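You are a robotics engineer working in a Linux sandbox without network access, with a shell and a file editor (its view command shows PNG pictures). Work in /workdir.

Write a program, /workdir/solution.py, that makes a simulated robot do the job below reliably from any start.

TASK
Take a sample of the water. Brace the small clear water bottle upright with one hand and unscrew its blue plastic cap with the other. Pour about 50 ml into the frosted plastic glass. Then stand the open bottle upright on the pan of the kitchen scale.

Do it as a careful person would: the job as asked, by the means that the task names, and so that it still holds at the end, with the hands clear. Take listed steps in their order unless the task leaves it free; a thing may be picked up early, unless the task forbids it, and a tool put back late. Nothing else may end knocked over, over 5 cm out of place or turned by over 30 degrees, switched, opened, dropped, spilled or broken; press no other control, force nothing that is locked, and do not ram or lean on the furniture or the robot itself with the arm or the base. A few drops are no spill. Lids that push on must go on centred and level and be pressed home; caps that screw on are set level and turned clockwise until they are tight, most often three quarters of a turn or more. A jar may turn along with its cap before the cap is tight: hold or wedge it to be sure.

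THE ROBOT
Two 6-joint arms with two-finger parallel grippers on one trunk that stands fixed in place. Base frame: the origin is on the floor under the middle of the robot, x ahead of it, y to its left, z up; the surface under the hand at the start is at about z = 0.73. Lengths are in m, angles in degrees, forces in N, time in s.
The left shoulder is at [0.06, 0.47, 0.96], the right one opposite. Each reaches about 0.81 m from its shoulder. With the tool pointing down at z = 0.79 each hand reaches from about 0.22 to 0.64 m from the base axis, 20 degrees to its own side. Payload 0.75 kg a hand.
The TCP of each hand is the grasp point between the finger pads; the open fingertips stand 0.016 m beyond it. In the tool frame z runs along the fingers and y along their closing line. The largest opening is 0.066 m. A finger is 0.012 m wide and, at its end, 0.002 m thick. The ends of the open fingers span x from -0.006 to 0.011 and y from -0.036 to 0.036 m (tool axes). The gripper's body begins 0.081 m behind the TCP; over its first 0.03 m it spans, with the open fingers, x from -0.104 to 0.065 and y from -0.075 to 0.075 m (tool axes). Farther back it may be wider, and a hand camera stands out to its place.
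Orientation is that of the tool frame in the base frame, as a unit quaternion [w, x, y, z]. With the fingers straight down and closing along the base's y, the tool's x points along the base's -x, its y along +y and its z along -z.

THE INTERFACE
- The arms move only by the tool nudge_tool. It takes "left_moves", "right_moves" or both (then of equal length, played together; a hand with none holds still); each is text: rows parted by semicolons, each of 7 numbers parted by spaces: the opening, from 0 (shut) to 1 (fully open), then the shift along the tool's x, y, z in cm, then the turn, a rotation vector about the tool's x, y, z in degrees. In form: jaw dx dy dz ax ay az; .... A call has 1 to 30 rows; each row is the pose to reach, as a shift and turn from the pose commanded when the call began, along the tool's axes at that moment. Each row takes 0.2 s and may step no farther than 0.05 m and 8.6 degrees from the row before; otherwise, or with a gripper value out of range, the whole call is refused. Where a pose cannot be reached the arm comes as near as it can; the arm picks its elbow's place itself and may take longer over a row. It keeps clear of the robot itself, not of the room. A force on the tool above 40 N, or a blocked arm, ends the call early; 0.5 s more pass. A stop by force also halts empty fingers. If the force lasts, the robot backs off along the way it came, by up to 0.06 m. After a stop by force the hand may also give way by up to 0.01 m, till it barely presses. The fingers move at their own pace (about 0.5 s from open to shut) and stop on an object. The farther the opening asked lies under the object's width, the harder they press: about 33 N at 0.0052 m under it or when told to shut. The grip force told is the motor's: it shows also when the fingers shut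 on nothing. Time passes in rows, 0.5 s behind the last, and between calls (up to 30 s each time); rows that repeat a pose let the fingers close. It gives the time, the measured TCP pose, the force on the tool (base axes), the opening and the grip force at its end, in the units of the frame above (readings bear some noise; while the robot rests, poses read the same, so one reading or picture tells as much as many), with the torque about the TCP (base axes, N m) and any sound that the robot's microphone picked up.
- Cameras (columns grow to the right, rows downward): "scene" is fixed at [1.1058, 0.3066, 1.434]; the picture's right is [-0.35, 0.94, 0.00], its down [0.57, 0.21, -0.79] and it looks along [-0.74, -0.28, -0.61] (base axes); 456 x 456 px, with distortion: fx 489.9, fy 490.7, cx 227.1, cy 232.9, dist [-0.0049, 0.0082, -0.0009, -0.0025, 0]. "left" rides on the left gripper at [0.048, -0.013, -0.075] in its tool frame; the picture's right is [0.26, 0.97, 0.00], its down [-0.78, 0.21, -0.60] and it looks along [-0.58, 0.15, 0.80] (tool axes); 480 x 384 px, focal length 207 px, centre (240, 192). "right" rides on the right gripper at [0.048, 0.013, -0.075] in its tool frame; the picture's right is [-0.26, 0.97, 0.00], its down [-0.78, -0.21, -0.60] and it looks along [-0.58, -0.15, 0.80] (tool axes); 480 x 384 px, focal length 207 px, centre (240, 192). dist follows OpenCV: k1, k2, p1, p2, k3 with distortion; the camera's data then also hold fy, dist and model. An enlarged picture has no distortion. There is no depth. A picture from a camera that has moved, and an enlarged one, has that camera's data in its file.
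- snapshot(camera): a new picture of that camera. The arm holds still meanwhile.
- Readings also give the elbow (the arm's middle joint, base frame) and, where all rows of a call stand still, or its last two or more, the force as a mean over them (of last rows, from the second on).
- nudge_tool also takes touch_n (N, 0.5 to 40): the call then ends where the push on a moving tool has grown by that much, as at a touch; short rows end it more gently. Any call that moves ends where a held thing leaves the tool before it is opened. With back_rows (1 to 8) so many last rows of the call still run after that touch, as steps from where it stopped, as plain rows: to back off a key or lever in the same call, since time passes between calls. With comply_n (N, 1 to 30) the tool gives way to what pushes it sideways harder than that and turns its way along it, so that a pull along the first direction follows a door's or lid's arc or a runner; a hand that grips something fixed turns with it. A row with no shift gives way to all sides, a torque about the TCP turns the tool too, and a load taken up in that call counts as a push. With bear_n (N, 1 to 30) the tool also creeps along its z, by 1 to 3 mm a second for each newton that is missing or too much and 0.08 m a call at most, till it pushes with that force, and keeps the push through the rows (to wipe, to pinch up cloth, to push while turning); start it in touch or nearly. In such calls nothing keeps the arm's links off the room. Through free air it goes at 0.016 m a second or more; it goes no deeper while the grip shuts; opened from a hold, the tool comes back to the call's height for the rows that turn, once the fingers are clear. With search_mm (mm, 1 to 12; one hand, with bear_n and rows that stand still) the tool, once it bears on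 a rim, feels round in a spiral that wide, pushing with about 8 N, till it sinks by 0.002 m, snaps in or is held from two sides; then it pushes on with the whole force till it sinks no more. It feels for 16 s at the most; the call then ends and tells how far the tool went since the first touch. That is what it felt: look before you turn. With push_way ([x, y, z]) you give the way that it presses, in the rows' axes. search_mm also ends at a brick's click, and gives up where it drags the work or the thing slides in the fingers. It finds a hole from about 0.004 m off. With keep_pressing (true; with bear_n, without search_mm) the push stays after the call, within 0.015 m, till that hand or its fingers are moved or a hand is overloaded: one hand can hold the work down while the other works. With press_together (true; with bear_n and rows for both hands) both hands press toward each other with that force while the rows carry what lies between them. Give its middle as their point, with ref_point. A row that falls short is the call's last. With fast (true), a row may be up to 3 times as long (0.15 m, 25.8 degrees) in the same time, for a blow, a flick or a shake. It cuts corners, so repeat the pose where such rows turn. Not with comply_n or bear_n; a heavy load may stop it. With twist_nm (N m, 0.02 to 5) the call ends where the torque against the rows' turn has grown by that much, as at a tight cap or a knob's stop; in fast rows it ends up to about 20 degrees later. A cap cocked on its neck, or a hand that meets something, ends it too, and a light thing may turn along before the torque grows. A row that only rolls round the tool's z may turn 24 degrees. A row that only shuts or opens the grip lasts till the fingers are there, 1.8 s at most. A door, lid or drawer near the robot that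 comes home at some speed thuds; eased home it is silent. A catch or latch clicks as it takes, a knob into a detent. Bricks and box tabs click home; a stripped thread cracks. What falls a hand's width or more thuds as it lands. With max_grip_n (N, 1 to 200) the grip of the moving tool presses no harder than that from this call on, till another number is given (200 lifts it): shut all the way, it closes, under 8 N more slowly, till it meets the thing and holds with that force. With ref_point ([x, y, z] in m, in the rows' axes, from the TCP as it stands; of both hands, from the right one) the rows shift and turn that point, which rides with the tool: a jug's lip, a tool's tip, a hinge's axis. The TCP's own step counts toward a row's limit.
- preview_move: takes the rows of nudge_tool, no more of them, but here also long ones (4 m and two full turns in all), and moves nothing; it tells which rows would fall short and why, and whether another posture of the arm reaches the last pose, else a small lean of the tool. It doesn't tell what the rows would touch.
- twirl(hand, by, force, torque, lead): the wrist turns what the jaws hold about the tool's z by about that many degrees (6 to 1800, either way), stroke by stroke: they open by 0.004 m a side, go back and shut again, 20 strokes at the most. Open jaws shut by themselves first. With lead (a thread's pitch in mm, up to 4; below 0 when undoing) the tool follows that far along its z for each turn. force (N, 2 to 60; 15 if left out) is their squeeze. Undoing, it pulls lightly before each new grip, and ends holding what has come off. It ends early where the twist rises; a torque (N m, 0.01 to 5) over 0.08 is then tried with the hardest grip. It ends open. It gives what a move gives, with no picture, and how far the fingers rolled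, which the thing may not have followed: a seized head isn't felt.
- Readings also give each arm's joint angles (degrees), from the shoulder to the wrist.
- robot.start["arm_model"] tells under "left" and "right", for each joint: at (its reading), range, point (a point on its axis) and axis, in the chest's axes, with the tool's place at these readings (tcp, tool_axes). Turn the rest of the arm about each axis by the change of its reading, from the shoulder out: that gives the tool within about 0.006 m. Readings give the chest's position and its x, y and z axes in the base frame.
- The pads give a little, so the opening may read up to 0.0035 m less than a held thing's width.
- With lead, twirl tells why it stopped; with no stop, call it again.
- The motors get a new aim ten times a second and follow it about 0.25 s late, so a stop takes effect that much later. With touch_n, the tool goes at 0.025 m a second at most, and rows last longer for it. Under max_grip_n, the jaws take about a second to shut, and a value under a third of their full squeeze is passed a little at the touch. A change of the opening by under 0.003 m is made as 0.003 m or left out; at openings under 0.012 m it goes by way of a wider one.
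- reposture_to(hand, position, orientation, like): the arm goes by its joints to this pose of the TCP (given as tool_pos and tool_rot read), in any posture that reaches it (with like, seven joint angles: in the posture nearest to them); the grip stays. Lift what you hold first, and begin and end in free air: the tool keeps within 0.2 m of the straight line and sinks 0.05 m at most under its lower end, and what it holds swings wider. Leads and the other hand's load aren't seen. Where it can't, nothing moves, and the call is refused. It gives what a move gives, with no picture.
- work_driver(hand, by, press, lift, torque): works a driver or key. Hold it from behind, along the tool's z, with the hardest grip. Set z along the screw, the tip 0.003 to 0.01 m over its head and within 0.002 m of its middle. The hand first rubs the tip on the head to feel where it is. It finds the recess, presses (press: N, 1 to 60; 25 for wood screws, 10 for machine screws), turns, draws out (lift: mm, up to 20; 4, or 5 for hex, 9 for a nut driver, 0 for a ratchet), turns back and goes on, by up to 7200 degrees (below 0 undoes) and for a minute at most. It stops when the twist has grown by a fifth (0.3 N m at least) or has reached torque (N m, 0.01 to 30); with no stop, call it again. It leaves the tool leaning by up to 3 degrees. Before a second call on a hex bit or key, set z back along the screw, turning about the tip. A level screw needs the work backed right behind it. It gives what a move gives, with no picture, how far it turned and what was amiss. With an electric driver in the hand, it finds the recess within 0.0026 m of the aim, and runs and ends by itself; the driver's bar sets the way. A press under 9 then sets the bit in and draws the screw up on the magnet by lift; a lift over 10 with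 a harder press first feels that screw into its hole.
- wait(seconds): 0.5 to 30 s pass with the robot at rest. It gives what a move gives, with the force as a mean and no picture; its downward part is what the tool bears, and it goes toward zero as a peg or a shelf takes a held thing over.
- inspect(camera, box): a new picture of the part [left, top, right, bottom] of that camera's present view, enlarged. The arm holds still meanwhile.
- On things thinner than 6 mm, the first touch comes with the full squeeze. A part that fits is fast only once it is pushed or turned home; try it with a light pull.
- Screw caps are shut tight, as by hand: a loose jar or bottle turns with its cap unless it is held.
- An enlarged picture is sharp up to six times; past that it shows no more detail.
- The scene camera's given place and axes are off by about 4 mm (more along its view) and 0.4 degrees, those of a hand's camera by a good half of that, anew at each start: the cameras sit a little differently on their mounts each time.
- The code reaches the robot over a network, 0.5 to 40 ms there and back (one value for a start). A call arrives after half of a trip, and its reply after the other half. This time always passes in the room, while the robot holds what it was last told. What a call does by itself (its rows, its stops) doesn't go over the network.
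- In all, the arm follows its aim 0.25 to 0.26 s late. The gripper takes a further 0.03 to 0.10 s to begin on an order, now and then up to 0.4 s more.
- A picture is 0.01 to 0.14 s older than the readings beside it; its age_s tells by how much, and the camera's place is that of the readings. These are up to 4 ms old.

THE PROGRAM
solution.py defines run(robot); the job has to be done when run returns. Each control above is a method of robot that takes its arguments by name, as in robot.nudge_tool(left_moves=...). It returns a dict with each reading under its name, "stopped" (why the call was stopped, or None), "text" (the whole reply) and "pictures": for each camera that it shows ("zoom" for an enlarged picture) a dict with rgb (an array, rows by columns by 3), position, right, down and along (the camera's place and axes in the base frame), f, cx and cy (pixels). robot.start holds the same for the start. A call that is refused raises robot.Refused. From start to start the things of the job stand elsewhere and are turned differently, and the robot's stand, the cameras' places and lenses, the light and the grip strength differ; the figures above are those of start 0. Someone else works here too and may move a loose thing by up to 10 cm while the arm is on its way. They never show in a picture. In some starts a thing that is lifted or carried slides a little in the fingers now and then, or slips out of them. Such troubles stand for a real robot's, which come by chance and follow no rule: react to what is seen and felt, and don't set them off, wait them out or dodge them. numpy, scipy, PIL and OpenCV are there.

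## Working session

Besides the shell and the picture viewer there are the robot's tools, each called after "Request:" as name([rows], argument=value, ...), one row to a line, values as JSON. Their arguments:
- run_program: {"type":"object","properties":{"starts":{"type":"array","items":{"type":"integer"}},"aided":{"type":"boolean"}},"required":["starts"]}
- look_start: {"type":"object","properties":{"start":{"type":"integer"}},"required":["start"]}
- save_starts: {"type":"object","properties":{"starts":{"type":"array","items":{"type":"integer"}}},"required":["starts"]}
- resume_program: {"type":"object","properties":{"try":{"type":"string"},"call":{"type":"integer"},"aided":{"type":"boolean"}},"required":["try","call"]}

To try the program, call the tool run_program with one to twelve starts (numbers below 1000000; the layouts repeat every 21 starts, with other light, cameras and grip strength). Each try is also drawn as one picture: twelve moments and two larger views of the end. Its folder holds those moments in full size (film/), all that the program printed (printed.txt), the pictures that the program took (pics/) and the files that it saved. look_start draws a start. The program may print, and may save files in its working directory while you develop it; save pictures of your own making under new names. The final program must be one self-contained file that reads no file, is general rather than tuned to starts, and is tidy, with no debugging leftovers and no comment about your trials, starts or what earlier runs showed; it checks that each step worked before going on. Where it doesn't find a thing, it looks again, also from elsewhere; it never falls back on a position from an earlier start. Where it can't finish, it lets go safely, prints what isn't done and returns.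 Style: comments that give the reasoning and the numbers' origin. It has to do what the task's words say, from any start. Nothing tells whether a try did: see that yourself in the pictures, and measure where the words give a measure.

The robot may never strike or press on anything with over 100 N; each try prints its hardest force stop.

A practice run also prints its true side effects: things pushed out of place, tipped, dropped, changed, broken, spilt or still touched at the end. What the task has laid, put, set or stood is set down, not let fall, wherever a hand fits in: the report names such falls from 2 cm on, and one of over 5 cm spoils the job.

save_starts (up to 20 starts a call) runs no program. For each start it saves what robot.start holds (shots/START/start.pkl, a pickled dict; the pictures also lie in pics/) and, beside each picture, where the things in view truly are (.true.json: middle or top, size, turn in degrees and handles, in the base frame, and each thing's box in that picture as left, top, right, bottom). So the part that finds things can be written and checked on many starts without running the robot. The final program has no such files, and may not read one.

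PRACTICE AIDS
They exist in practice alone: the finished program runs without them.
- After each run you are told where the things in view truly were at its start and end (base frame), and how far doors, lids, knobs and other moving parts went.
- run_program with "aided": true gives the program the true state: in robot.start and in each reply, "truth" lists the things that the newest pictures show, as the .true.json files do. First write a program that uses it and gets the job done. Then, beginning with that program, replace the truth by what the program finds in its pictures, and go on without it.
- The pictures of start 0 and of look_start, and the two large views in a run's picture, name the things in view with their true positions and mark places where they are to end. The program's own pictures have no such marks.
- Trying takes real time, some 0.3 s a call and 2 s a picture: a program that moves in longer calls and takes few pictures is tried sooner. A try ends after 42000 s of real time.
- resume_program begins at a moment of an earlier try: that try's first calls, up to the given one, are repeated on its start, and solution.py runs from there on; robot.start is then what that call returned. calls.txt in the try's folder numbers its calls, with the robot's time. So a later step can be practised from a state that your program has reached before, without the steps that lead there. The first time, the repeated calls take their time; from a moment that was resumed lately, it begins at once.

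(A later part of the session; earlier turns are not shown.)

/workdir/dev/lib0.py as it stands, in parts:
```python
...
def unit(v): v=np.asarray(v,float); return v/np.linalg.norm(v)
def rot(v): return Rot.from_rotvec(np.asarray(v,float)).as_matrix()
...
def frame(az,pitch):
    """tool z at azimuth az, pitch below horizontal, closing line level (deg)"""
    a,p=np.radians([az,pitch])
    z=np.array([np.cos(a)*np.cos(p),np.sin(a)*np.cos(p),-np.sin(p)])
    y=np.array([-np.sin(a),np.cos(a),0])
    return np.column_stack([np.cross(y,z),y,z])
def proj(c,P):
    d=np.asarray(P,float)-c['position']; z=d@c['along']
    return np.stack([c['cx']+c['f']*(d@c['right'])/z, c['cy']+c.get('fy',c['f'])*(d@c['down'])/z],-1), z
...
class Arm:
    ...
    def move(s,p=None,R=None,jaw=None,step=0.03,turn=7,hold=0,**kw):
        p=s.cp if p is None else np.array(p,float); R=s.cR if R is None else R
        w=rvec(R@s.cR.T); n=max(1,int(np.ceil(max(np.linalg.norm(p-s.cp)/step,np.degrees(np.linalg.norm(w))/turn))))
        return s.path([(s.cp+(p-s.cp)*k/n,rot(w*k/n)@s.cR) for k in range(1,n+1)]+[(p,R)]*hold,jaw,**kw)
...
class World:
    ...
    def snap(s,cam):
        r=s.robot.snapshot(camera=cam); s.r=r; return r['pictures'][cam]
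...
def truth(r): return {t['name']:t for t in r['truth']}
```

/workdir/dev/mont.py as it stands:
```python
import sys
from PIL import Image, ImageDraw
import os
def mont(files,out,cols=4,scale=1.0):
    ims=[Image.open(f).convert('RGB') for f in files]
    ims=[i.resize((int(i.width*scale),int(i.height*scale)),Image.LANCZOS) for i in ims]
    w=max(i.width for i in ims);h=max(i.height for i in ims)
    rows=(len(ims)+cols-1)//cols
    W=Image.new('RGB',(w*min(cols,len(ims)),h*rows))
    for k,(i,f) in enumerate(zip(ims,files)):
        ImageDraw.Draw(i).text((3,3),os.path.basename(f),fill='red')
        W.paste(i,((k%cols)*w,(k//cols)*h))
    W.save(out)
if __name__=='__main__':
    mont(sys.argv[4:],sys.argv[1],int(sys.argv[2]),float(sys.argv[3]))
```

```bash
cd /workdir; r=runs/004_start8; grep " t=" $r/printed.txt | cut -c1-190; grep -o "'bottle cap', 'centre[^}]*box[^}]*" $r/printed.txt; python3 dev/mont.py dev/v.png 3 1.2 $r/pics/00[1-9]*.png $r/pics/0[1-9]*.png; ls $r/pics
```

```text
above t=2.0 right p=[ 0.3682 -0.1195  1.0014] e_mm=[-1.8 -1.5  3.4] e_deg=[ 0.1  0.  -0.3] F=[-9.3, -9.8, -2.3] T=[-0.26, 0.29, -0.03] gap=0.066 gf=0.0 q=[48.6, 21.8, 0.0, 71.1, 0.1, 87.0, 0
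w t=3.5 right p=[ 0.3687 -0.1188  1.0011] e_mm=[-1.3 -0.8  3.1] e_deg=[ 0.3 -0.1  0. ] F=[-9.9, -10.2, -4.2] T=[-0.07, -0.06, -0.02] gap=0.066 gf=0.1 q=[48.6, 21.8, 0.0, 71.1, 0.1, 86.8, -0.
w t=6.0 right p=[ 0.369  -0.1186  1.0013] e_mm=[-1.  -0.6  3.3] e_deg=[ 0.4 -0.2  0. ] F=[-8.9, -8.9, -2.5] T=[-0.07, -0.03, -0.02] gap=0.066 gf=0.3 q=[48.6, 21.9, 0.0, 71.0, 0.1, 86.8, -0.1
[0.002, 0, 0] t=6.8 right p=[ 0.3701 -0.1191  1.0015] e_mm=[-1.9 -1.1  3.5] e_deg=[ 0.4 -0.2  0. ] F=[-10.2, -10.9, -4.8] T=[-0.05, -0.08, -0.04] gap=0.066 gf=0.1 q=[48.5, 21.9, 0.0, 70.9, 0
[0.002, 0, 0] t=7.5 right p=[ 0.3722 -0.1183  1.0012] e_mm=[-1.8 -0.3  3.2] e_deg=[ 0.5 -0.3  0. ] F=[-12.8, -12.6, -6.5] T=[0.24, -0.3, -0.02] gap=0.066 gf=0.1 q=[48.4, 22.3, 0.0, 70.3, 0.1
[-0.002, 0, 0] t=8.2 right p=[ 0.3723 -0.1183  1.0012] e_mm=[ 0.3 -0.3  3.2] e_deg=[ 0.5 -0.3  0. ] F=[-4.3, -4.4, -0.4] T=[0.02, -0.14, 0.03] gap=0.066 gf=0.0 q=[48.4, 22.3, 0.0, 70.3, 0.1,
[-0.002, 0, 0] t=8.9 right p=[ 0.372  -0.1184  1.0003] e_mm=[ 2.  -0.4  2.3] e_deg=[ 0.3 -0.1  0. ] F=[5.6, 4.8, 3.6] T=[-0.2, 0.08, 0.05] gap=0.066 gf=0.1 q=[48.4, 22.3, 0.0, 70.5, 0.1, 86.
[0, 0.002, 0] t=9.6 right p=[ 0.3715 -0.118   1.0003] e_mm=[ 1.5 -2.   2.3] e_deg=[ 0.3 -0.1  0. ] F=[-5.5, -8.6, -2.1] T=[0.05, -0.2, 0.03] gap=0.066 gf=0.0 q=[48.4, 22.4, 0.0, 70.5, 0.1, 8
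[0, 0.002, 0] t=10.3 right p=[ 0.3709 -0.1163  1.0012] e_mm=[ 0.9 -2.3  3.2] e_deg=[ 0.5 -0.3  0.1] F=[-10.6, -13.9, -5.6] T=[0.28, -0.33, 0.02] gap=0.066 gf=0.0 q=[48.7, 22.4, 0.0, 70.2, 0.
[0, -0.002, 0] t=11.0 right p=[ 0.3707 -0.1161  1.0012] e_mm=[ 0.7 -0.1  3.2] e_deg=[ 0.5 -0.3  0.1] F=[0.5, 0.0, 2.5] T=[-0.06, -0.04, 0.0] gap=0.066 gf=0.1 q=[48.7, 22.4, 0.0, 70.2, 0.1, 8
[0, -0.002, 0] t=11.7 right p=[ 0.3697 -0.1171  0.9992] e_mm=[-0.3  0.9  1.2] e_deg=[ 0.2 -0.1  0.1] F=[4.1, 6.2, 5.1] T=[-0.3, 0.14, -0.03] gap=0.066 gf=0.1 q=[48.7, 22.4, 0.0, 70.6, 0.1, 8
[0, 0, 0.002] t=12.4 right p=[ 0.3697 -0.1172  0.9991] e_mm=[-0.3  0.8 -0.9] e_deg=[ 0.2 -0.1  0.1] F=[0.1, 1.3, -0.6] T=[0.16, -0.23, -0.04] gap=0.066 gf=0.0 q=[48.7, 22.4, 0.0, 70.6, 0.1, 
[0, 0, 0.002] t=13.1 right p=[ 0.369  -0.1178  0.9993] e_mm=[-1.   0.2 -2.7] e_deg=[-0.   0.1  0.1] F=[-4.8, -4.6, -4.9] T=[0.26, -0.29, 0.01] gap=0.066 gf=0.1 q=[48.7, 22.4, 0.0, 70.6, 0.1,
[0, 0, -0.002] t=13.8 right p=[ 0.369  -0.1179  0.9994] e_mm=[-1.   0.1 -0.6] e_deg=[-0.   0.1  0. ] F=[2.3, 3.2, 1.1] T=[-0.25, 0.11, -0.01] gap=0.066 gf=0.0 q=[48.7, 22.4, 0.0, 70.6, 0.1, 
[0, 0, -0.002] t=14.5 right p=[ 0.3694 -0.1175  0.9989] e_mm=[-0.6  0.5  0.9] e_deg=[0.1 0.  0. ] F=[4.7, 6.1, 5.2] T=[-0.32, 0.22, -0.02] gap=0.066 gf=0.0 q=[48.7, 22.4, 0.0, 70.7, 0.1, 86.
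above t=15.4 right p=[ 0.3699 -0.1174  0.9657] e_mm=[-0.1  0.6  7.7] e_deg=[ 0.7 -0.4  0. ] F=[0.9, 1.9, 6.3] T=[-0.3, 0.14, 0.0] gap=0.066 gf=0.1 q=[48.6, 22.7, 0.0, 76.6, 0.1, 80.0, -0.1] 
above t=16.6 right p=[ 0.3697 -0.1174  1.0314] e_mm=[-0.3  0.6 -6.6] e_deg=[-0.3  0.4  0.1] F=[-5.7, -6.4, -6.7] T=[0.19, -0.27, -0.01] gap=0.066 gf=0.1 q=[48.7, 22.9, 0.0, 63.7, 0.1, 94.0, 
L t=19.3 left p=[ 0.3226 -0.0309  0.987 ] e_mm=[-1.5 -0.   9.6] e_deg=[-0.4 -0.3  0.3] F=[-0.6, -1.1, 6.6] T=[0.35, 0.09, 0.03] gap=0.066 gf=0.0 q=[62.5, 17.9, 0.0, 89.2, -0.8, 32.4, 0.9] st
L t=21.0 left p=[ 0.3259 -0.0343  0.8659] e_mm=[ 1.8 -3.4  8.5] e_deg=[-0.3 -0.2 -0.4] F=[1.9, -2.6, 4.9] T=[0.19, 0.1, -0.05] gap=0.066 gf=0.0 q=[62.0, 37.3, 0.0, 114.0, -0.7, -51.8, 0.3] s
w t=22.5 left p=[ 0.3262 -0.0337  0.8651] e_mm=[ 2.1 -2.8  7.7] e_deg=[-0.6 -0.3 -0.1] F=[1.5, -2.4, 6.0] T=[0.38, 0.15, -0.06] gap=0.066 gf=0.1 q=[62.0, 37.6, 0.0, 114.1, -0.4, -52.2, 0.2] 
w t=25.0 left p=[ 0.326  -0.0335  0.8643] e_mm=[ 1.9 -2.6  6.9] e_deg=[-0.6 -0.3 -0.1] F=[0.8, -1.0, 5.8] T=[0.29, 0.17, -0.06] gap=0.066 gf=0.0 q=[62.0, 37.6, 0.0, 114.1, -0.4, -52.3, 0.2] 
[0.002, 0, 0] t=25.7 left p=[ 0.3262 -0.0334  0.8641] e_mm=[ 0.1 -2.5  6.7] e_deg=[-0.5 -0.2 -0.2] F=[-2.1, 2.3, 6.5] T=[0.02, 0.05, 0.03] gap=0.066 gf=0.0 q=[62.0, 37.6, 0.0, 114.1, -0.5, -
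[0.002, 0, 0] t=26.4 left p=[ 0.3276 -0.0324  0.8642] e_mm=[-0.5 -1.5  6.8] e_deg=[-0.4 -0.3 -0.2] F=[-3.3, 2.3, 6.0] T=[0.05, 0.06, 0.07] gap=0.066 gf=0.0 q=[61.8, 37.6, 0.0, 114.1, -0.8, -
[-0.002, 0, 0] t=27.1 left p=[ 0.328  -0.0321  0.864 ] e_mm=[ 1.9 -1.2  6.6] e_deg=[-0.4 -0.4 -0. ] F=[1.3, -0.2, 5.8] T=[0.23, 0.09, -0.1] gap=0.066 gf=0.1 q=[61.7, 37.6, 0.0, 114.2, -0.7, 
[-0.002, 0, 0] t=27.8 left p=[ 0.3261 -0.0329  0.864 ] e_mm=[ 2.  -2.   6.6] e_deg=[-0.4 -0.3 -0.1] F=[2.4, -3.0, 4.3] T=[0.36, 0.22, -0.03] gap=0.066 gf=0.0 q=[62.0, 37.6, 0.0, 114.2, -0.3,
[0, 0.002, 0] t=28.5 left p=[ 0.3258 -0.0324  0.8635] e_mm=[ 1.7 -3.5  6.1] e_deg=[-0.4 -0.3 -0.1] F=[1.6, -4.4, 4.6] T=[0.33, 0.24, 0.07] gap=0.066 gf=0.1 q=[62.0, 37.7, 0.0, 114.3, -0.3, -
[0, 0.002, 0] t=29.2 left p=[ 0.3247 -0.0307  0.8617] e_mm=[ 0.6 -3.8  4.3] e_deg=[-0.4 -0.2 -0.1] F=[1.7, -5.5, 2.4] T=[0.36, 0.22, 0.09] gap=0.066 gf=0.1 q=[62.0, 37.7, 0.0, 114.8, -0.5, -
[0, -0.002, 0] t=29.9 left p=[ 0.3247 -0.0306  0.8615] e_mm=[ 0.6 -1.7  4.1] e_deg=[-0.2 -0.2 -0.1] F=[-0.8, 0.9, 3.8] T=[0.15, 0.06, -0.03] gap=0.066 gf=0.0 q=[62.0, 37.7, 0.0, 114.8, -0.5,
[0, -0.002, 0] t=30.6 left p=[ 0.3248 -0.0306  0.8612] e_mm=[0.7 0.3 3.8] e_deg=[-0.3 -0.1 -0.1] F=[-4.6, 9.4, 5.8] T=[-0.32, -0.18, -0.05] gap=0.066 gf=0.0 q=[62.0, 37.7, 0.0, 114.8, -0.4, 
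[0, 0, 0.002] t=31.4 left p=[ 0.3248 -0.0304  0.8608] e_mm=[0.7 0.5 1.4] e_deg=[-0.2 -0.1 -0.2] F=[-0.4, 3.9, 1.5] T=[-0.33, -0.21, -0.09] gap=0.066 gf=0.0 q=[62.0, 37.7, 0.0, 114.7, -0.4, -
[0, 0, 0.002] t=32.0 left p=[ 0.3245 -0.0302  0.8593] e_mm=[ 0.4  0.7 -2.1] e_deg=[ 0.2  0.2 -0.1] F=[-1.8, 3.5, -1.3] T=[-0.36, -0.16, 0.07] gap=0.066 gf=0.0 q=[62.0, 37.7, 0.0, 114.7, -0.4
[0, 0, -0.002] t=32.8 left p=[ 0.3246 -0.0302  0.8594] e_mm=[0.5 0.7 0. ] e_deg=[ 0.3  0.2 -0.2] F=[-1.9, 3.4, 1.8] T=[0.09, 0.1, 0.07] gap=0.066 gf=0.1 q=[62.0, 37.7, 0.0, 114.7, -0.4, -52.
[0, 0, -0.002] t=33.5 left p=[ 0.3247 -0.0303  0.8596] e_mm=[0.6 0.6 2.2] e_deg=[ 0.2  0.2 -0.1] F=[-1.8, 5.2, 4.6] T=[0.36, 0.26, 0.03] gap=0.066 gf=0.1 q=[62.0, 37.7, 0.0, 114.7, -0.4, -52
L t=34.4 left p=[ 0.3454 -0.0682  0.856 ] e_mm=[0.7 1.9 6.4] e_deg=[-0.3 -0.2 -0.2] F=[-7.1, 10.1, 5.9] T=[-0.33, -0.13, 0.09] gap=0.066 gf=0.1 q=[61.9, 42.7, 0.0, 103.9, -0.6, -47.0, 0.3] s
000_left.json
000_left.png
000_right.json
000_right.png
000_scene.json
000_scene.png
005_right.json
005_right.png
020_right.json
020_right.png
021_scene.json
021_scene.png
028_left.json
028_left.png
044_left.json
044_left.png
045_scene.json
045_scene.png
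046_zoom.json
046_zoom.png
```

View /workdir/dev/v.png

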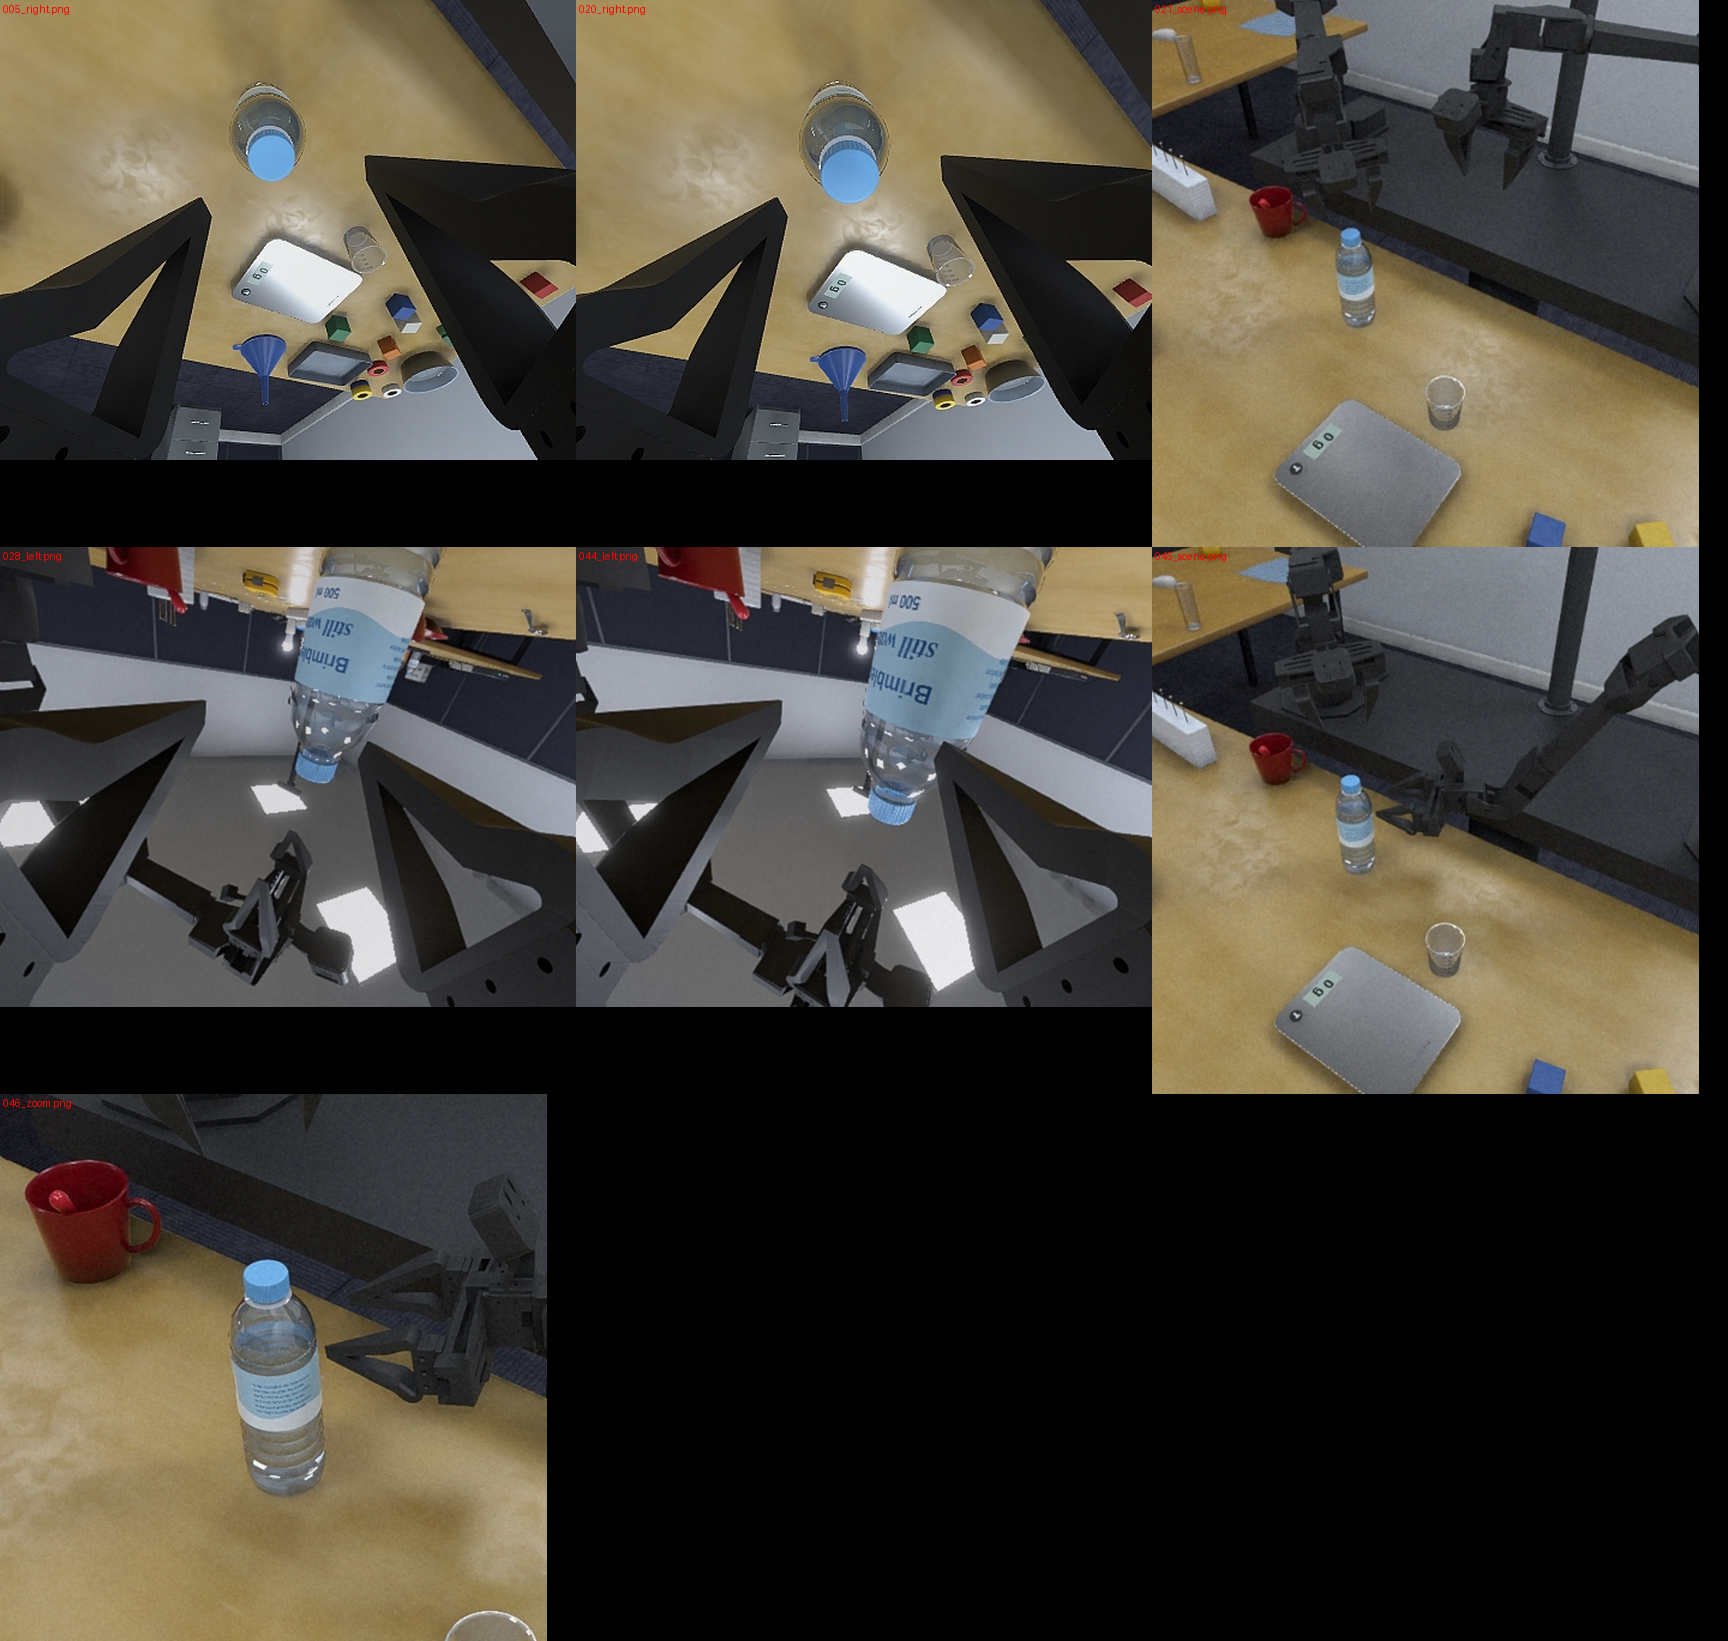

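```bash
cd /workdir; cat > dev/util.py <<'E'
import json,pickle,numpy as np,cv2
from PIL import Image
def load(path):
    path=path.replace('.png','')
    c=json.load(open(path+'.json'))
    for k in('position','right','down','along','dist'):
        if k in c:c[k]=np.array(c[k],float)
    c['rgb']=np.array(Image.open(path+'.png').convert('RGB'));return c
def start(s): return pickle.load(open(f'/workdir/shots/{s}/start.pkl','rb'))
def true(s,cam='scene'):
    g={}
    for c in('left','right','scene',cam):
        g.update({t['name']:t for t in json.load(open(f'/workdir/shots/{s}/pics/000_{c}.true.json'))['things']})
    return g
def save(a,p): Image.fromarray(np.clip(a,0,255).astype(np.uint8)).save(p)
def grid(ims,cols,p,scale=1):
    ims=[np.dstack([i]*3) if i.ndim==2 else i for i in ims]
    h=max(i.shape[0] for i in ims);w=max(i.shape[1] for i in ims)
    G=np.zeros((h*((len(ims)+cols-1)//cols),w*cols,3),np.uint8)
    for k,i in enumerate(ims): G[k//cols*h:k//cols*h+i.shape[0],k%cols*w:k%cols*w+i.shape[1]]=np.clip(i,0,255)
    if scale!=1: G=cv2.resize(G,None,fx=scale,fy=scale,interpolation=cv2.INTER_AREA if scale<1 else cv2.INTER_CUBIC)
    save(G,p)
E
cat > dev/t1.py <<'E'
import sys; sys.path.insert(0,'/workdir/dev')
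from util import *; from lib0 import *
from scipy.optimize import least_squares
np.set_printoptions(suppress=True,precision=4,linewidth=200)
th=np.linspace(0,2*np.pi,72,endpoint=False); circ=np.c_[np.cos(th),np.sin(th),0*th]
D=circ[::2,:2]
def capfit(c,P0):
    hsv=cv2.cvtColor(c['rgb'],cv2.COLOR_RGB2HSV)
    m=((hsv[...,0]>95)&(hsv[...,0]<112)&(hsv[...,1]>95)&(hsv[...,2]>90)).astype(np.uint8)
    m=cv2.morphologyEx(m,cv2.MORPH_OPEN,np.ones((3,3)))
    n,l,st,ce=cv2.connectedComponentsWithStats(m); uv,_=proj(c,P0)
    k=1+np.argmin(np.linalg.norm(ce[1:]-uv,axis=1)+1e3*(st[1:,4]<80))
    pts=np.argwhere(l==k)[:,::-1]+0.5; sup=(pts@D.T).max(0)+0.3
    def res(P):
        M=np.vstack([P+0.015*circ+[0,0,.0075],P+0.015*circ-[0,0,.008]]); return (proj(c,M)[0]@D.T).max(0)-sup
    r=least_squares(res,P0,x_scale=0.001,loss='soft_l1'); return r.x,np.abs(r.fun).mean()
B=np.array([0.37,-0.118,0.918])
for f in ['000_scene','005_right','020_right','028_left','044_left','046_zoom']:
    c=load('runs/004_start8/pics/'+f); P,e=capfit(c,B)
    print(f,(P-B)*1000,e,'ang',np.degrees(np.cross(unit(P-c['position']),unit(B-c['position']))),'range',np.linalg.norm(P-c['position']),np.linalg.norm(B-c['position']))
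E
python3 dev/t1.py
```

```text
000_scene [-5.0744 -1.4074 -2.0775] 0.19561492142292863 ang [-0.0208 -0.1115  0.1263] range 0.9228588179631765 0.9178979082664912
005_right [14.9863 -5.1115 -7.5345] 0.36444118995396235 ang [2.0113 3.9945 1.2906] range 0.1771099836105523 0.1665019219108296
020_right [10.5697 -3.2911 -5.9223] 0.34284882262107763 ang [1.7708 3.222  1.3698] range 0.14066782752659857 0.13228544893524757
028_left [44.7681  4.3885 -8.7517] 0.918553264626587 ang [-1.2445 -6.4067 -9.5786] range 0.2162391140090263 0.19811304853542588
044_left [ 66.4594 -18.5254  16.8467] 1.983605733998156 ang [ 0.2354 -7.906  -9.6226] range 0.22497469655521735 0.1680990779272748
046_zoom [2.1129 5.0535 4.5319] 0.21463554111745708 ang [-0.0277 -0.0865  0.1094] range 0.911160985683869 0.9178979082664912
```

```bash
cd /workdir; cat > dev/t2.py <<'E'
import sys; sys.path.insert(0,'/workdir/dev')
from util import *; from lib0 import *
np.set_printoptions(suppress=True,precision=4,linewidth=200)
th=np.linspace(0,2*np.pi,72,endpoint=False); circ=np.c_[np.cos(th),np.sin(th),0*th]
B=np.array([0.37,-0.118,0.73])
out=[]
for f in ['044_left','046_zoom']:
    c=load('runs/004_start8/pics/'+f); im=c['rgb'].copy()
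    for h,r in((0,.031),(.06,.031),(.12,.031),(.195,.015)):
        cv2.polylines(im,[np.int32(proj(c,B+[0,0,h]+r*circ)[0])],True,(255,0,0))
    if 'zoom' in f:
        az=np.degrees(np.arctan2(B[1]-.47,B[0]-.06)); F=frame(az,10); p=np.array([0.3454,-0.0682,0.856])
        for q in([0,.033,.016],[0,-.033,.016],[0,0,0],[0,0,-.081],[0,0,-.2]):
            cv2.circle(im,tuple(np.int32(proj(c,p+F@q)[0])),2,(0,255,0),-1)
    out.append(im)
grid(out,2,'dev/v.png')
E
python3 dev/t2.py; cat runs/004_start8/pics/044_left.json
```

```text
{"position": [0.2967, -0.002, 0.8209], "right": [0.8372, 0.4849, -0.253], "down": [-0.0294, 0.5017, 0.8645], "along": [0.5461, -0.7163, 0.4343], "f": 206.8, "cx": 240.0, "cy": 192.0, "age_s": 0.04}
```

View /workdir/dev/v.png

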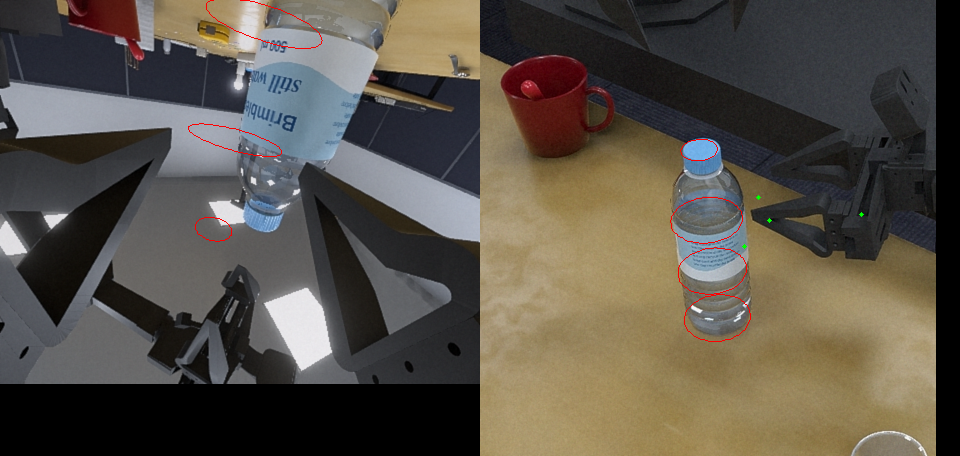

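```bash
cd /workdir; cat > dev/t3.py <<'E'
import sys; sys.path.insert(0,'/workdir/dev')
from util import *; from lib0 import *
from scipy.optimize import least_squares
np.set_printoptions(suppress=True,precision=4,linewidth=200)
exec(open('dev/t1.py').read().split("B=np.array")[0].split("np.set_print")[1].split('\n',1)[1])
B=np.array([0.453,-0.029,0.918])
c=load('runs/003_start7/pics/002_zoom'); P,e=capfit(c,B); print(P-B,e)
# shift across the view only
d=unit(B-c['position']); off=(P-B)-((P-B)@d)*d; print(off)
outs=[]
def unwrap(c,base,r,hs,span=80):
    az=np.arctan2(*(c['position']-base)[[1,0]])
    ph=az+np.radians(np.linspace(-span,span,200))
    H,A=np.meshgrid(hs,ph,indexing='ij'); rr=r(H)
    uv,_=proj(c,base+np.stack([rr*np.cos(A),rr*np.sin(A),H],-1))
    im=cv2.remap(c['rgb'],np.float32(uv[...,0]-.5),np.float32(uv[...,1]-.5),cv2.INTER_LINEAR)
    for i,h in enumerate(hs):
        if abs(h*100-round(h*100))<1e-6: im[i,:20]=(255,0,0); cv2.putText(im,'%d'%round(h*1000),(22,i+4),0,0.35,(255,0,0))
    return im
base=B*[1,1,0]+[0,0,.73]+off
hs=np.arange(200,-1,-.25)/1000
outs.append(unwrap(load('runs/003_start7/pics/001_zoom'),base,lambda h:.031+0*h,hs))
outs.append(unwrap(load('runs/003_start7/pics/002_zoom'),base,lambda h:.0165+0*h,np.arange(205,155,-.125)/1000))
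im=load('runs/003_start7/pics/001_zoom'); c=im; im=cv2.resize(c['rgb'],None,fx=1.75,fy=1.75,interpolation=cv2.INTER_CUBIC)
for h,r in((0,.026),(.012,.031),(.135,.031),(.15,.028),(.16,.023),(.17,.016)):
    for u in proj(c,base+[0,0,h]+r*circ)[0]: cv2.circle(im,tuple(np.int32(u*1.75)),0,(255,0,0))
outs.append(im[:,250:550])
c=load('runs/003_start7/pics/004_zoom'); im=cv2.resize(c['rgb'],None,fx=1.75,fy=1.75,interpolation=cv2.INTER_CUBIC)
G=np.array([.357,0,.73])+off
for h,r in((0,.0235),(.066,.029)):
    for u in proj(c,G+[0,0,h]+r*circ)[0]: cv2.circle(im,tuple(np.int32(u*1.75)),1,(255,0,0))
outs.append(im[:,170:620])
H=max(o.shape[0] for o in outs)
save(np.hstack([np.pad(o,((0,H-o.shape[0]),(0,0),(0,0))) for o in outs]),'dev/v.png')
E
python3 dev/t3.py
```

```text
[-0.0009  0.0027 -0.0019] 0.45055262451969547
[-0.0015  0.0002 -0.0003]
```

View /workdir/dev/v.png

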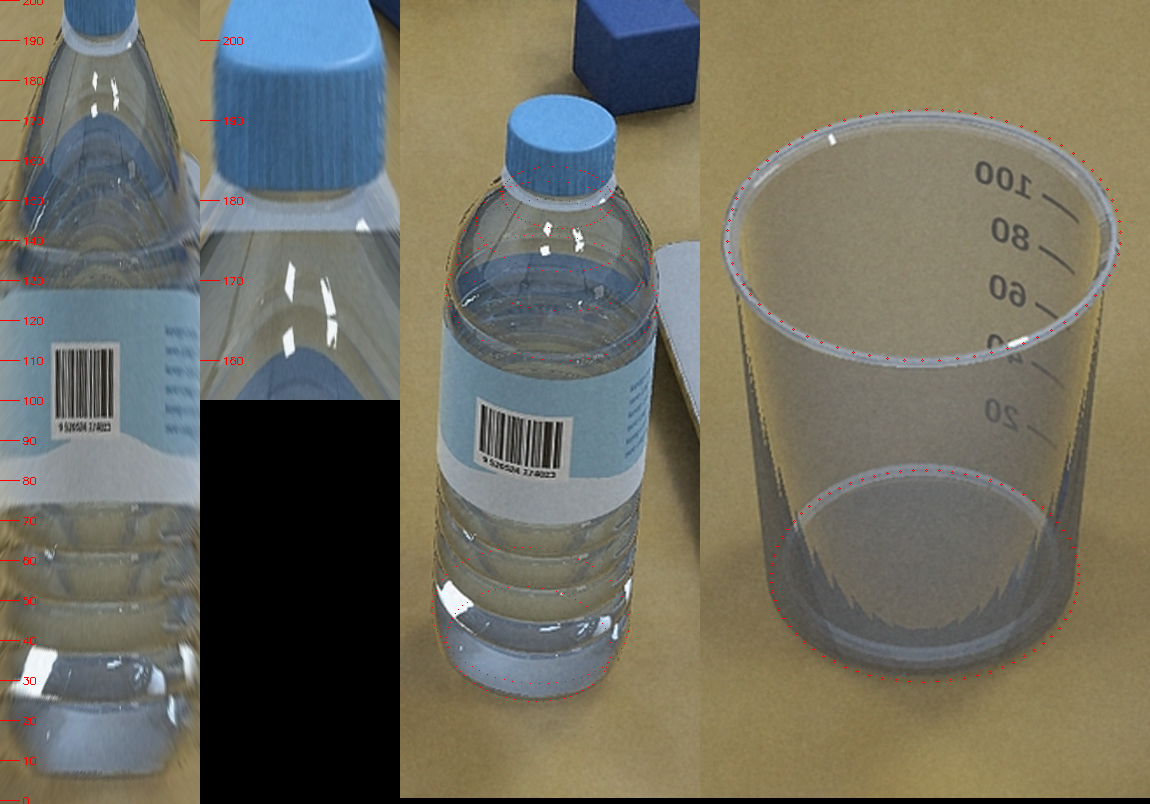

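```bash
cd /workdir; cat > solution.py <<'E'
import sys; sys.path.insert(0,'/workdir/dev')
from lib0 import *
import pickle
def run(robot):
    np.set_printoptions(suppress=True,precision=4,linewidth=200)
    W=World(robot); L,R=W.L,W.R
    g=truth(robot.start); b=np.array(g['bottle cap']['centre'])
    data=[]
    rs=np.random.RandomState(1)
    def shot(A):
        c=W.snap(A.side); data.append((A.side,A.q,A.p,A.R,c,A.cp,A.cR,W.last[A.side+'_contact_force']))
    R.move([0.33,-0.40,1.05],frame(20,90))
    for (x,y,z,az,pi,ro) in [(.35,.2,1.05,0,90,0),(.45,.15,1.03,0,90,0),(.40,.3,1.0,-20,90,0),(.33,.1,1.02,-50,90,0),(.33,.05,1.02,-10,90,0),(.35,.1,1.0,20,90,0),
        (.42,.15,.98,-40,65,0),(.42,.15,.98,-40,65,50),(.42,.15,.98,-40,65,-50),(.42,.15,.98,-40,35,-80),(.40,.10,.98,-45,20,-90),(.44,.05,1.0,-45,20,-120),(.36,.05,1.0,-55,20,-90),(.42,.25,.92,-30,20,-120),(.42,.25,.92,-30,30,-60),(.42,.25,.92,-20,40,0),(.42,.25,.92,-30,30,60),(.42,.25,.92,-20,20,110),(.45,.3,.92,0,20,120),(.45,.3,.92,10,45,0),(.38,.33,.95,0,70,0),(.3,.4,1.05,-20,90,0)]:
        L.move([x,y,z],frame(az,pi)@rot([0,0,np.radians(ro)]),hold=2); shot(L)
    for (x,y,z,az,pi,ro) in [(.35,-.2,1.05,30,90,0),(.4,-.12,1.02,48,90,0),(.4,-.12,1.02,0,90,0),(.4,-.12,1.02,90,90,0),(.33,-.05,1.02,50,90,0),(.45,-.15,1.0,50,90,0),(.5,-.12,1.0,45,70,0),(.5,-.05,1.0,45,60,40),(.5,-.05,1.0,45,60,-40),(.45,0,1.0,50,45,0),(.45,0,1.0,50,30,90),(.45,0,1.0,50,30,150),(.45,0,1.0,50,30,60),(.45,0,1.0,50,30,-60),(.45,0,1.0,50,30,-120),(.45,0,1.05,70,50,0),(.3,-.2,1.05,50,80,0),(.5,-.25,1.0,50,90,0)]:
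        R.move([x,y,z],frame(az,pi)@rot([0,0,np.radians(ro)]),hold=2); shot(R)
    pickle.dump((robot.start,data),open('cal.pkl','wb'))
E
```

```text
(no output)
```

Request:
run_program(starts=[8,29,50], aided=true)

```text
start 8: the program ran to its end; ended at 96 s after 81 calls; force stops 0; side effects: none; picture: runs/005_start8/film.png
truly, at the start (base frame, m): still water bottle middle [0.37, -0.118, 0.826], turned -98.0 degrees; frosted plastic glass middle [0.464, 0.132, 0.763], turned 48.0 degrees; kitchen scale pan top [0.61, 0.118, 0.748], turned 0.0 degrees; bottle cap middle [0.37, -0.118, 0.918], turned -98.0 degrees; plastic spoon middle [0.267, -0.446, 0.785], turned -149.0 degrees; large plastic mug middle [0.251, -0.439, 0.773], turned 120.0 degrees
truly, at the end (base frame, m): still water bottle middle [0.37, -0.118, 0.826], turned -98.0 degrees; frosted plastic glass middle [0.464, 0.132, 0.763], turned 48.0 degrees; kitchen scale pan top [0.61, 0.118, 0.748], turned 0.0 degrees; bottle cap middle [0.37, -0.118, 0.918], turned -98.0 degrees; wooden cube middle [0.485, 0.46, 0.75], turned -49.0 degrees; plastic bowl middle [0.694, -0.424, 0.761], turned -90.0 degrees; plastic spoon middle [0.267, -0.446, 0.785], turned -149.0 degrees; large plastic mug middle [0.251, -0.439, 0.773], turned 120.0 degrees; wooden cube middle [0.555, 0.345, 0.75], turned -78.0 degrees; kitchen scale tare button middle [0.665, 0.014, 0.749], slid to -0.0 (shut 0.0, open 0.002); teaspoon middle [0.81, -0.24, 0.737], turned -10.0 degrees
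truly, parts that move: kitchen scale tare button slides from 0 (shut) to 2 (open) mm: -0 at the start, -0 to -0 on the way, -0 at the end

start 29: the program ran to its end; ended at 104 s after 81 calls; force stops 0; side effects: none; picture: runs/005_start29/film.png
truly, at the start (base frame, m): still water bottle middle [0.37, -0.118, 0.826], turned -98.0 degrees; frosted plastic glass middle [0.464, 0.132, 0.763], turned 48.0 degrees; kitchen scale pan top [0.61, 0.118, 0.748], turned 0.0 degrees; bottle cap middle [0.37, -0.118, 0.918], turned -98.0 degrees; kitchen scale middle [0.61, 0.1, 0.739], turned 0.0 degrees; wooden cube middle [0.555, 0.345, 0.75], turned -78.0 degrees; kitchen scale tare button middle [0.665, 0.014, 0.749], slid to -0.0 (shut 0.0, open 0.002); plastic spoon middle [0.267, -0.446, 0.785], turned -149.0 degrees
truly, at the end (base frame, m): still water bottle middle [0.37, -0.118, 0.826], turned -98.0 degrees; frosted plastic glass middle [0.464, 0.132, 0.763], turned 48.0 degrees; kitchen scale pan top [0.61, 0.118, 0.748], turned 0.0 degrees; bottle cap middle [0.37, -0.118, 0.918], turned -98.0 degrees; wooden cube middle [0.35, 0.6, 0.75], turned -90.0 degrees; wooden cube middle [0.485, 0.46, 0.75], turned -49.0 degrees; plastic bowl middle [0.694, -0.424, 0.761], turned -90.0 degrees; plastic spoon middle [0.267, -0.446, 0.785], turned -149.0 degrees; large plastic mug middle [0.251, -0.439, 0.773], turned 120.0 degrees; kitchen scale tare button middle [0.665, 0.014, 0.749], slid to -0.0 (shut 0.0, open 0.002); wooden cube middle [0.555, 0.345, 0.75], turned -78.0 degrees; sponge middle [0.55, 0.58, 0.746]; wooden cube middle [0.585, 0.405, 0.75], turned -63.0 degrees; teaspoon middle [0.81, -0.24, 0.737], turned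 -10.0 degrees
truly, parts that move: kitchen scale tare button slides from 0 (shut) to 2 (open) mm: -0 at the start, -0 to -0 on the way, -0 at the end

start 50: the program ran to its end; ended at 99 s after 81 calls; force stops 0; side effects: none; picture: runs/005_start50/film.png
truly, at the start (base frame, m): still water bottle middle [0.37, -0.118, 0.826], turned -98.0 degrees; frosted plastic glass middle [0.464, 0.132, 0.763], turned 48.0 degrees; kitchen scale pan top [0.61, 0.118, 0.748], turned 0.0 degrees; bottle cap middle [0.37, -0.118, 0.918], turned -98.0 degrees; plastic spoon middle [0.267, -0.446, 0.785], turned -149.0 degrees; large plastic mug middle [0.251, -0.439, 0.773], turned 120.0 degrees; kitchen scale middle [0.61, 0.1, 0.739], turned 0.0 degrees; wooden cube middle [0.555, 0.345, 0.75], turned -78.0 degrees
truly, at the end (base frame, m): still water bottle middle [0.37, -0.118, 0.826], turned -98.0 degrees; frosted plastic glass middle [0.464, 0.132, 0.763], turned 48.0 degrees; kitchen scale pan top [0.61, 0.118, 0.748], turned 0.0 degrees; bottle cap middle [0.37, -0.118, 0.918], turned -98.0 degrees; wooden cube middle [0.485, 0.46, 0.75], turned -49.0 degrees; plastic bowl middle [0.694, -0.424, 0.761], turned -90.0 degrees; plastic spoon middle [0.267, -0.446, 0.785], turned -149.0 degrees; large plastic mug middle [0.251, -0.439, 0.773], turned 120.0 degrees; wooden cube middle [0.555, 0.345, 0.75], turned -78.0 degrees; kitchen scale tare button middle [0.665, 0.014, 0.749], slid to -0.0 (shut 0.0, open 0.002); teaspoon middle [0.81, -0.24, 0.737], turned -10.0 degrees
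truly, parts that move: kitchen scale tare button slides from 0 (shut) to 2 (open) mm: -0 at the start, -0 to -0 on the way, -0 at the end
```

```bash
cd /workdir; python3 dev/mont.py dev/v.png 6 0.55 $(ls runs/005_start8/pics/*.png | grep -v /000_ | sed -n '1~2p;2p;4p;10p;12p')
```

```text
(no output)
```

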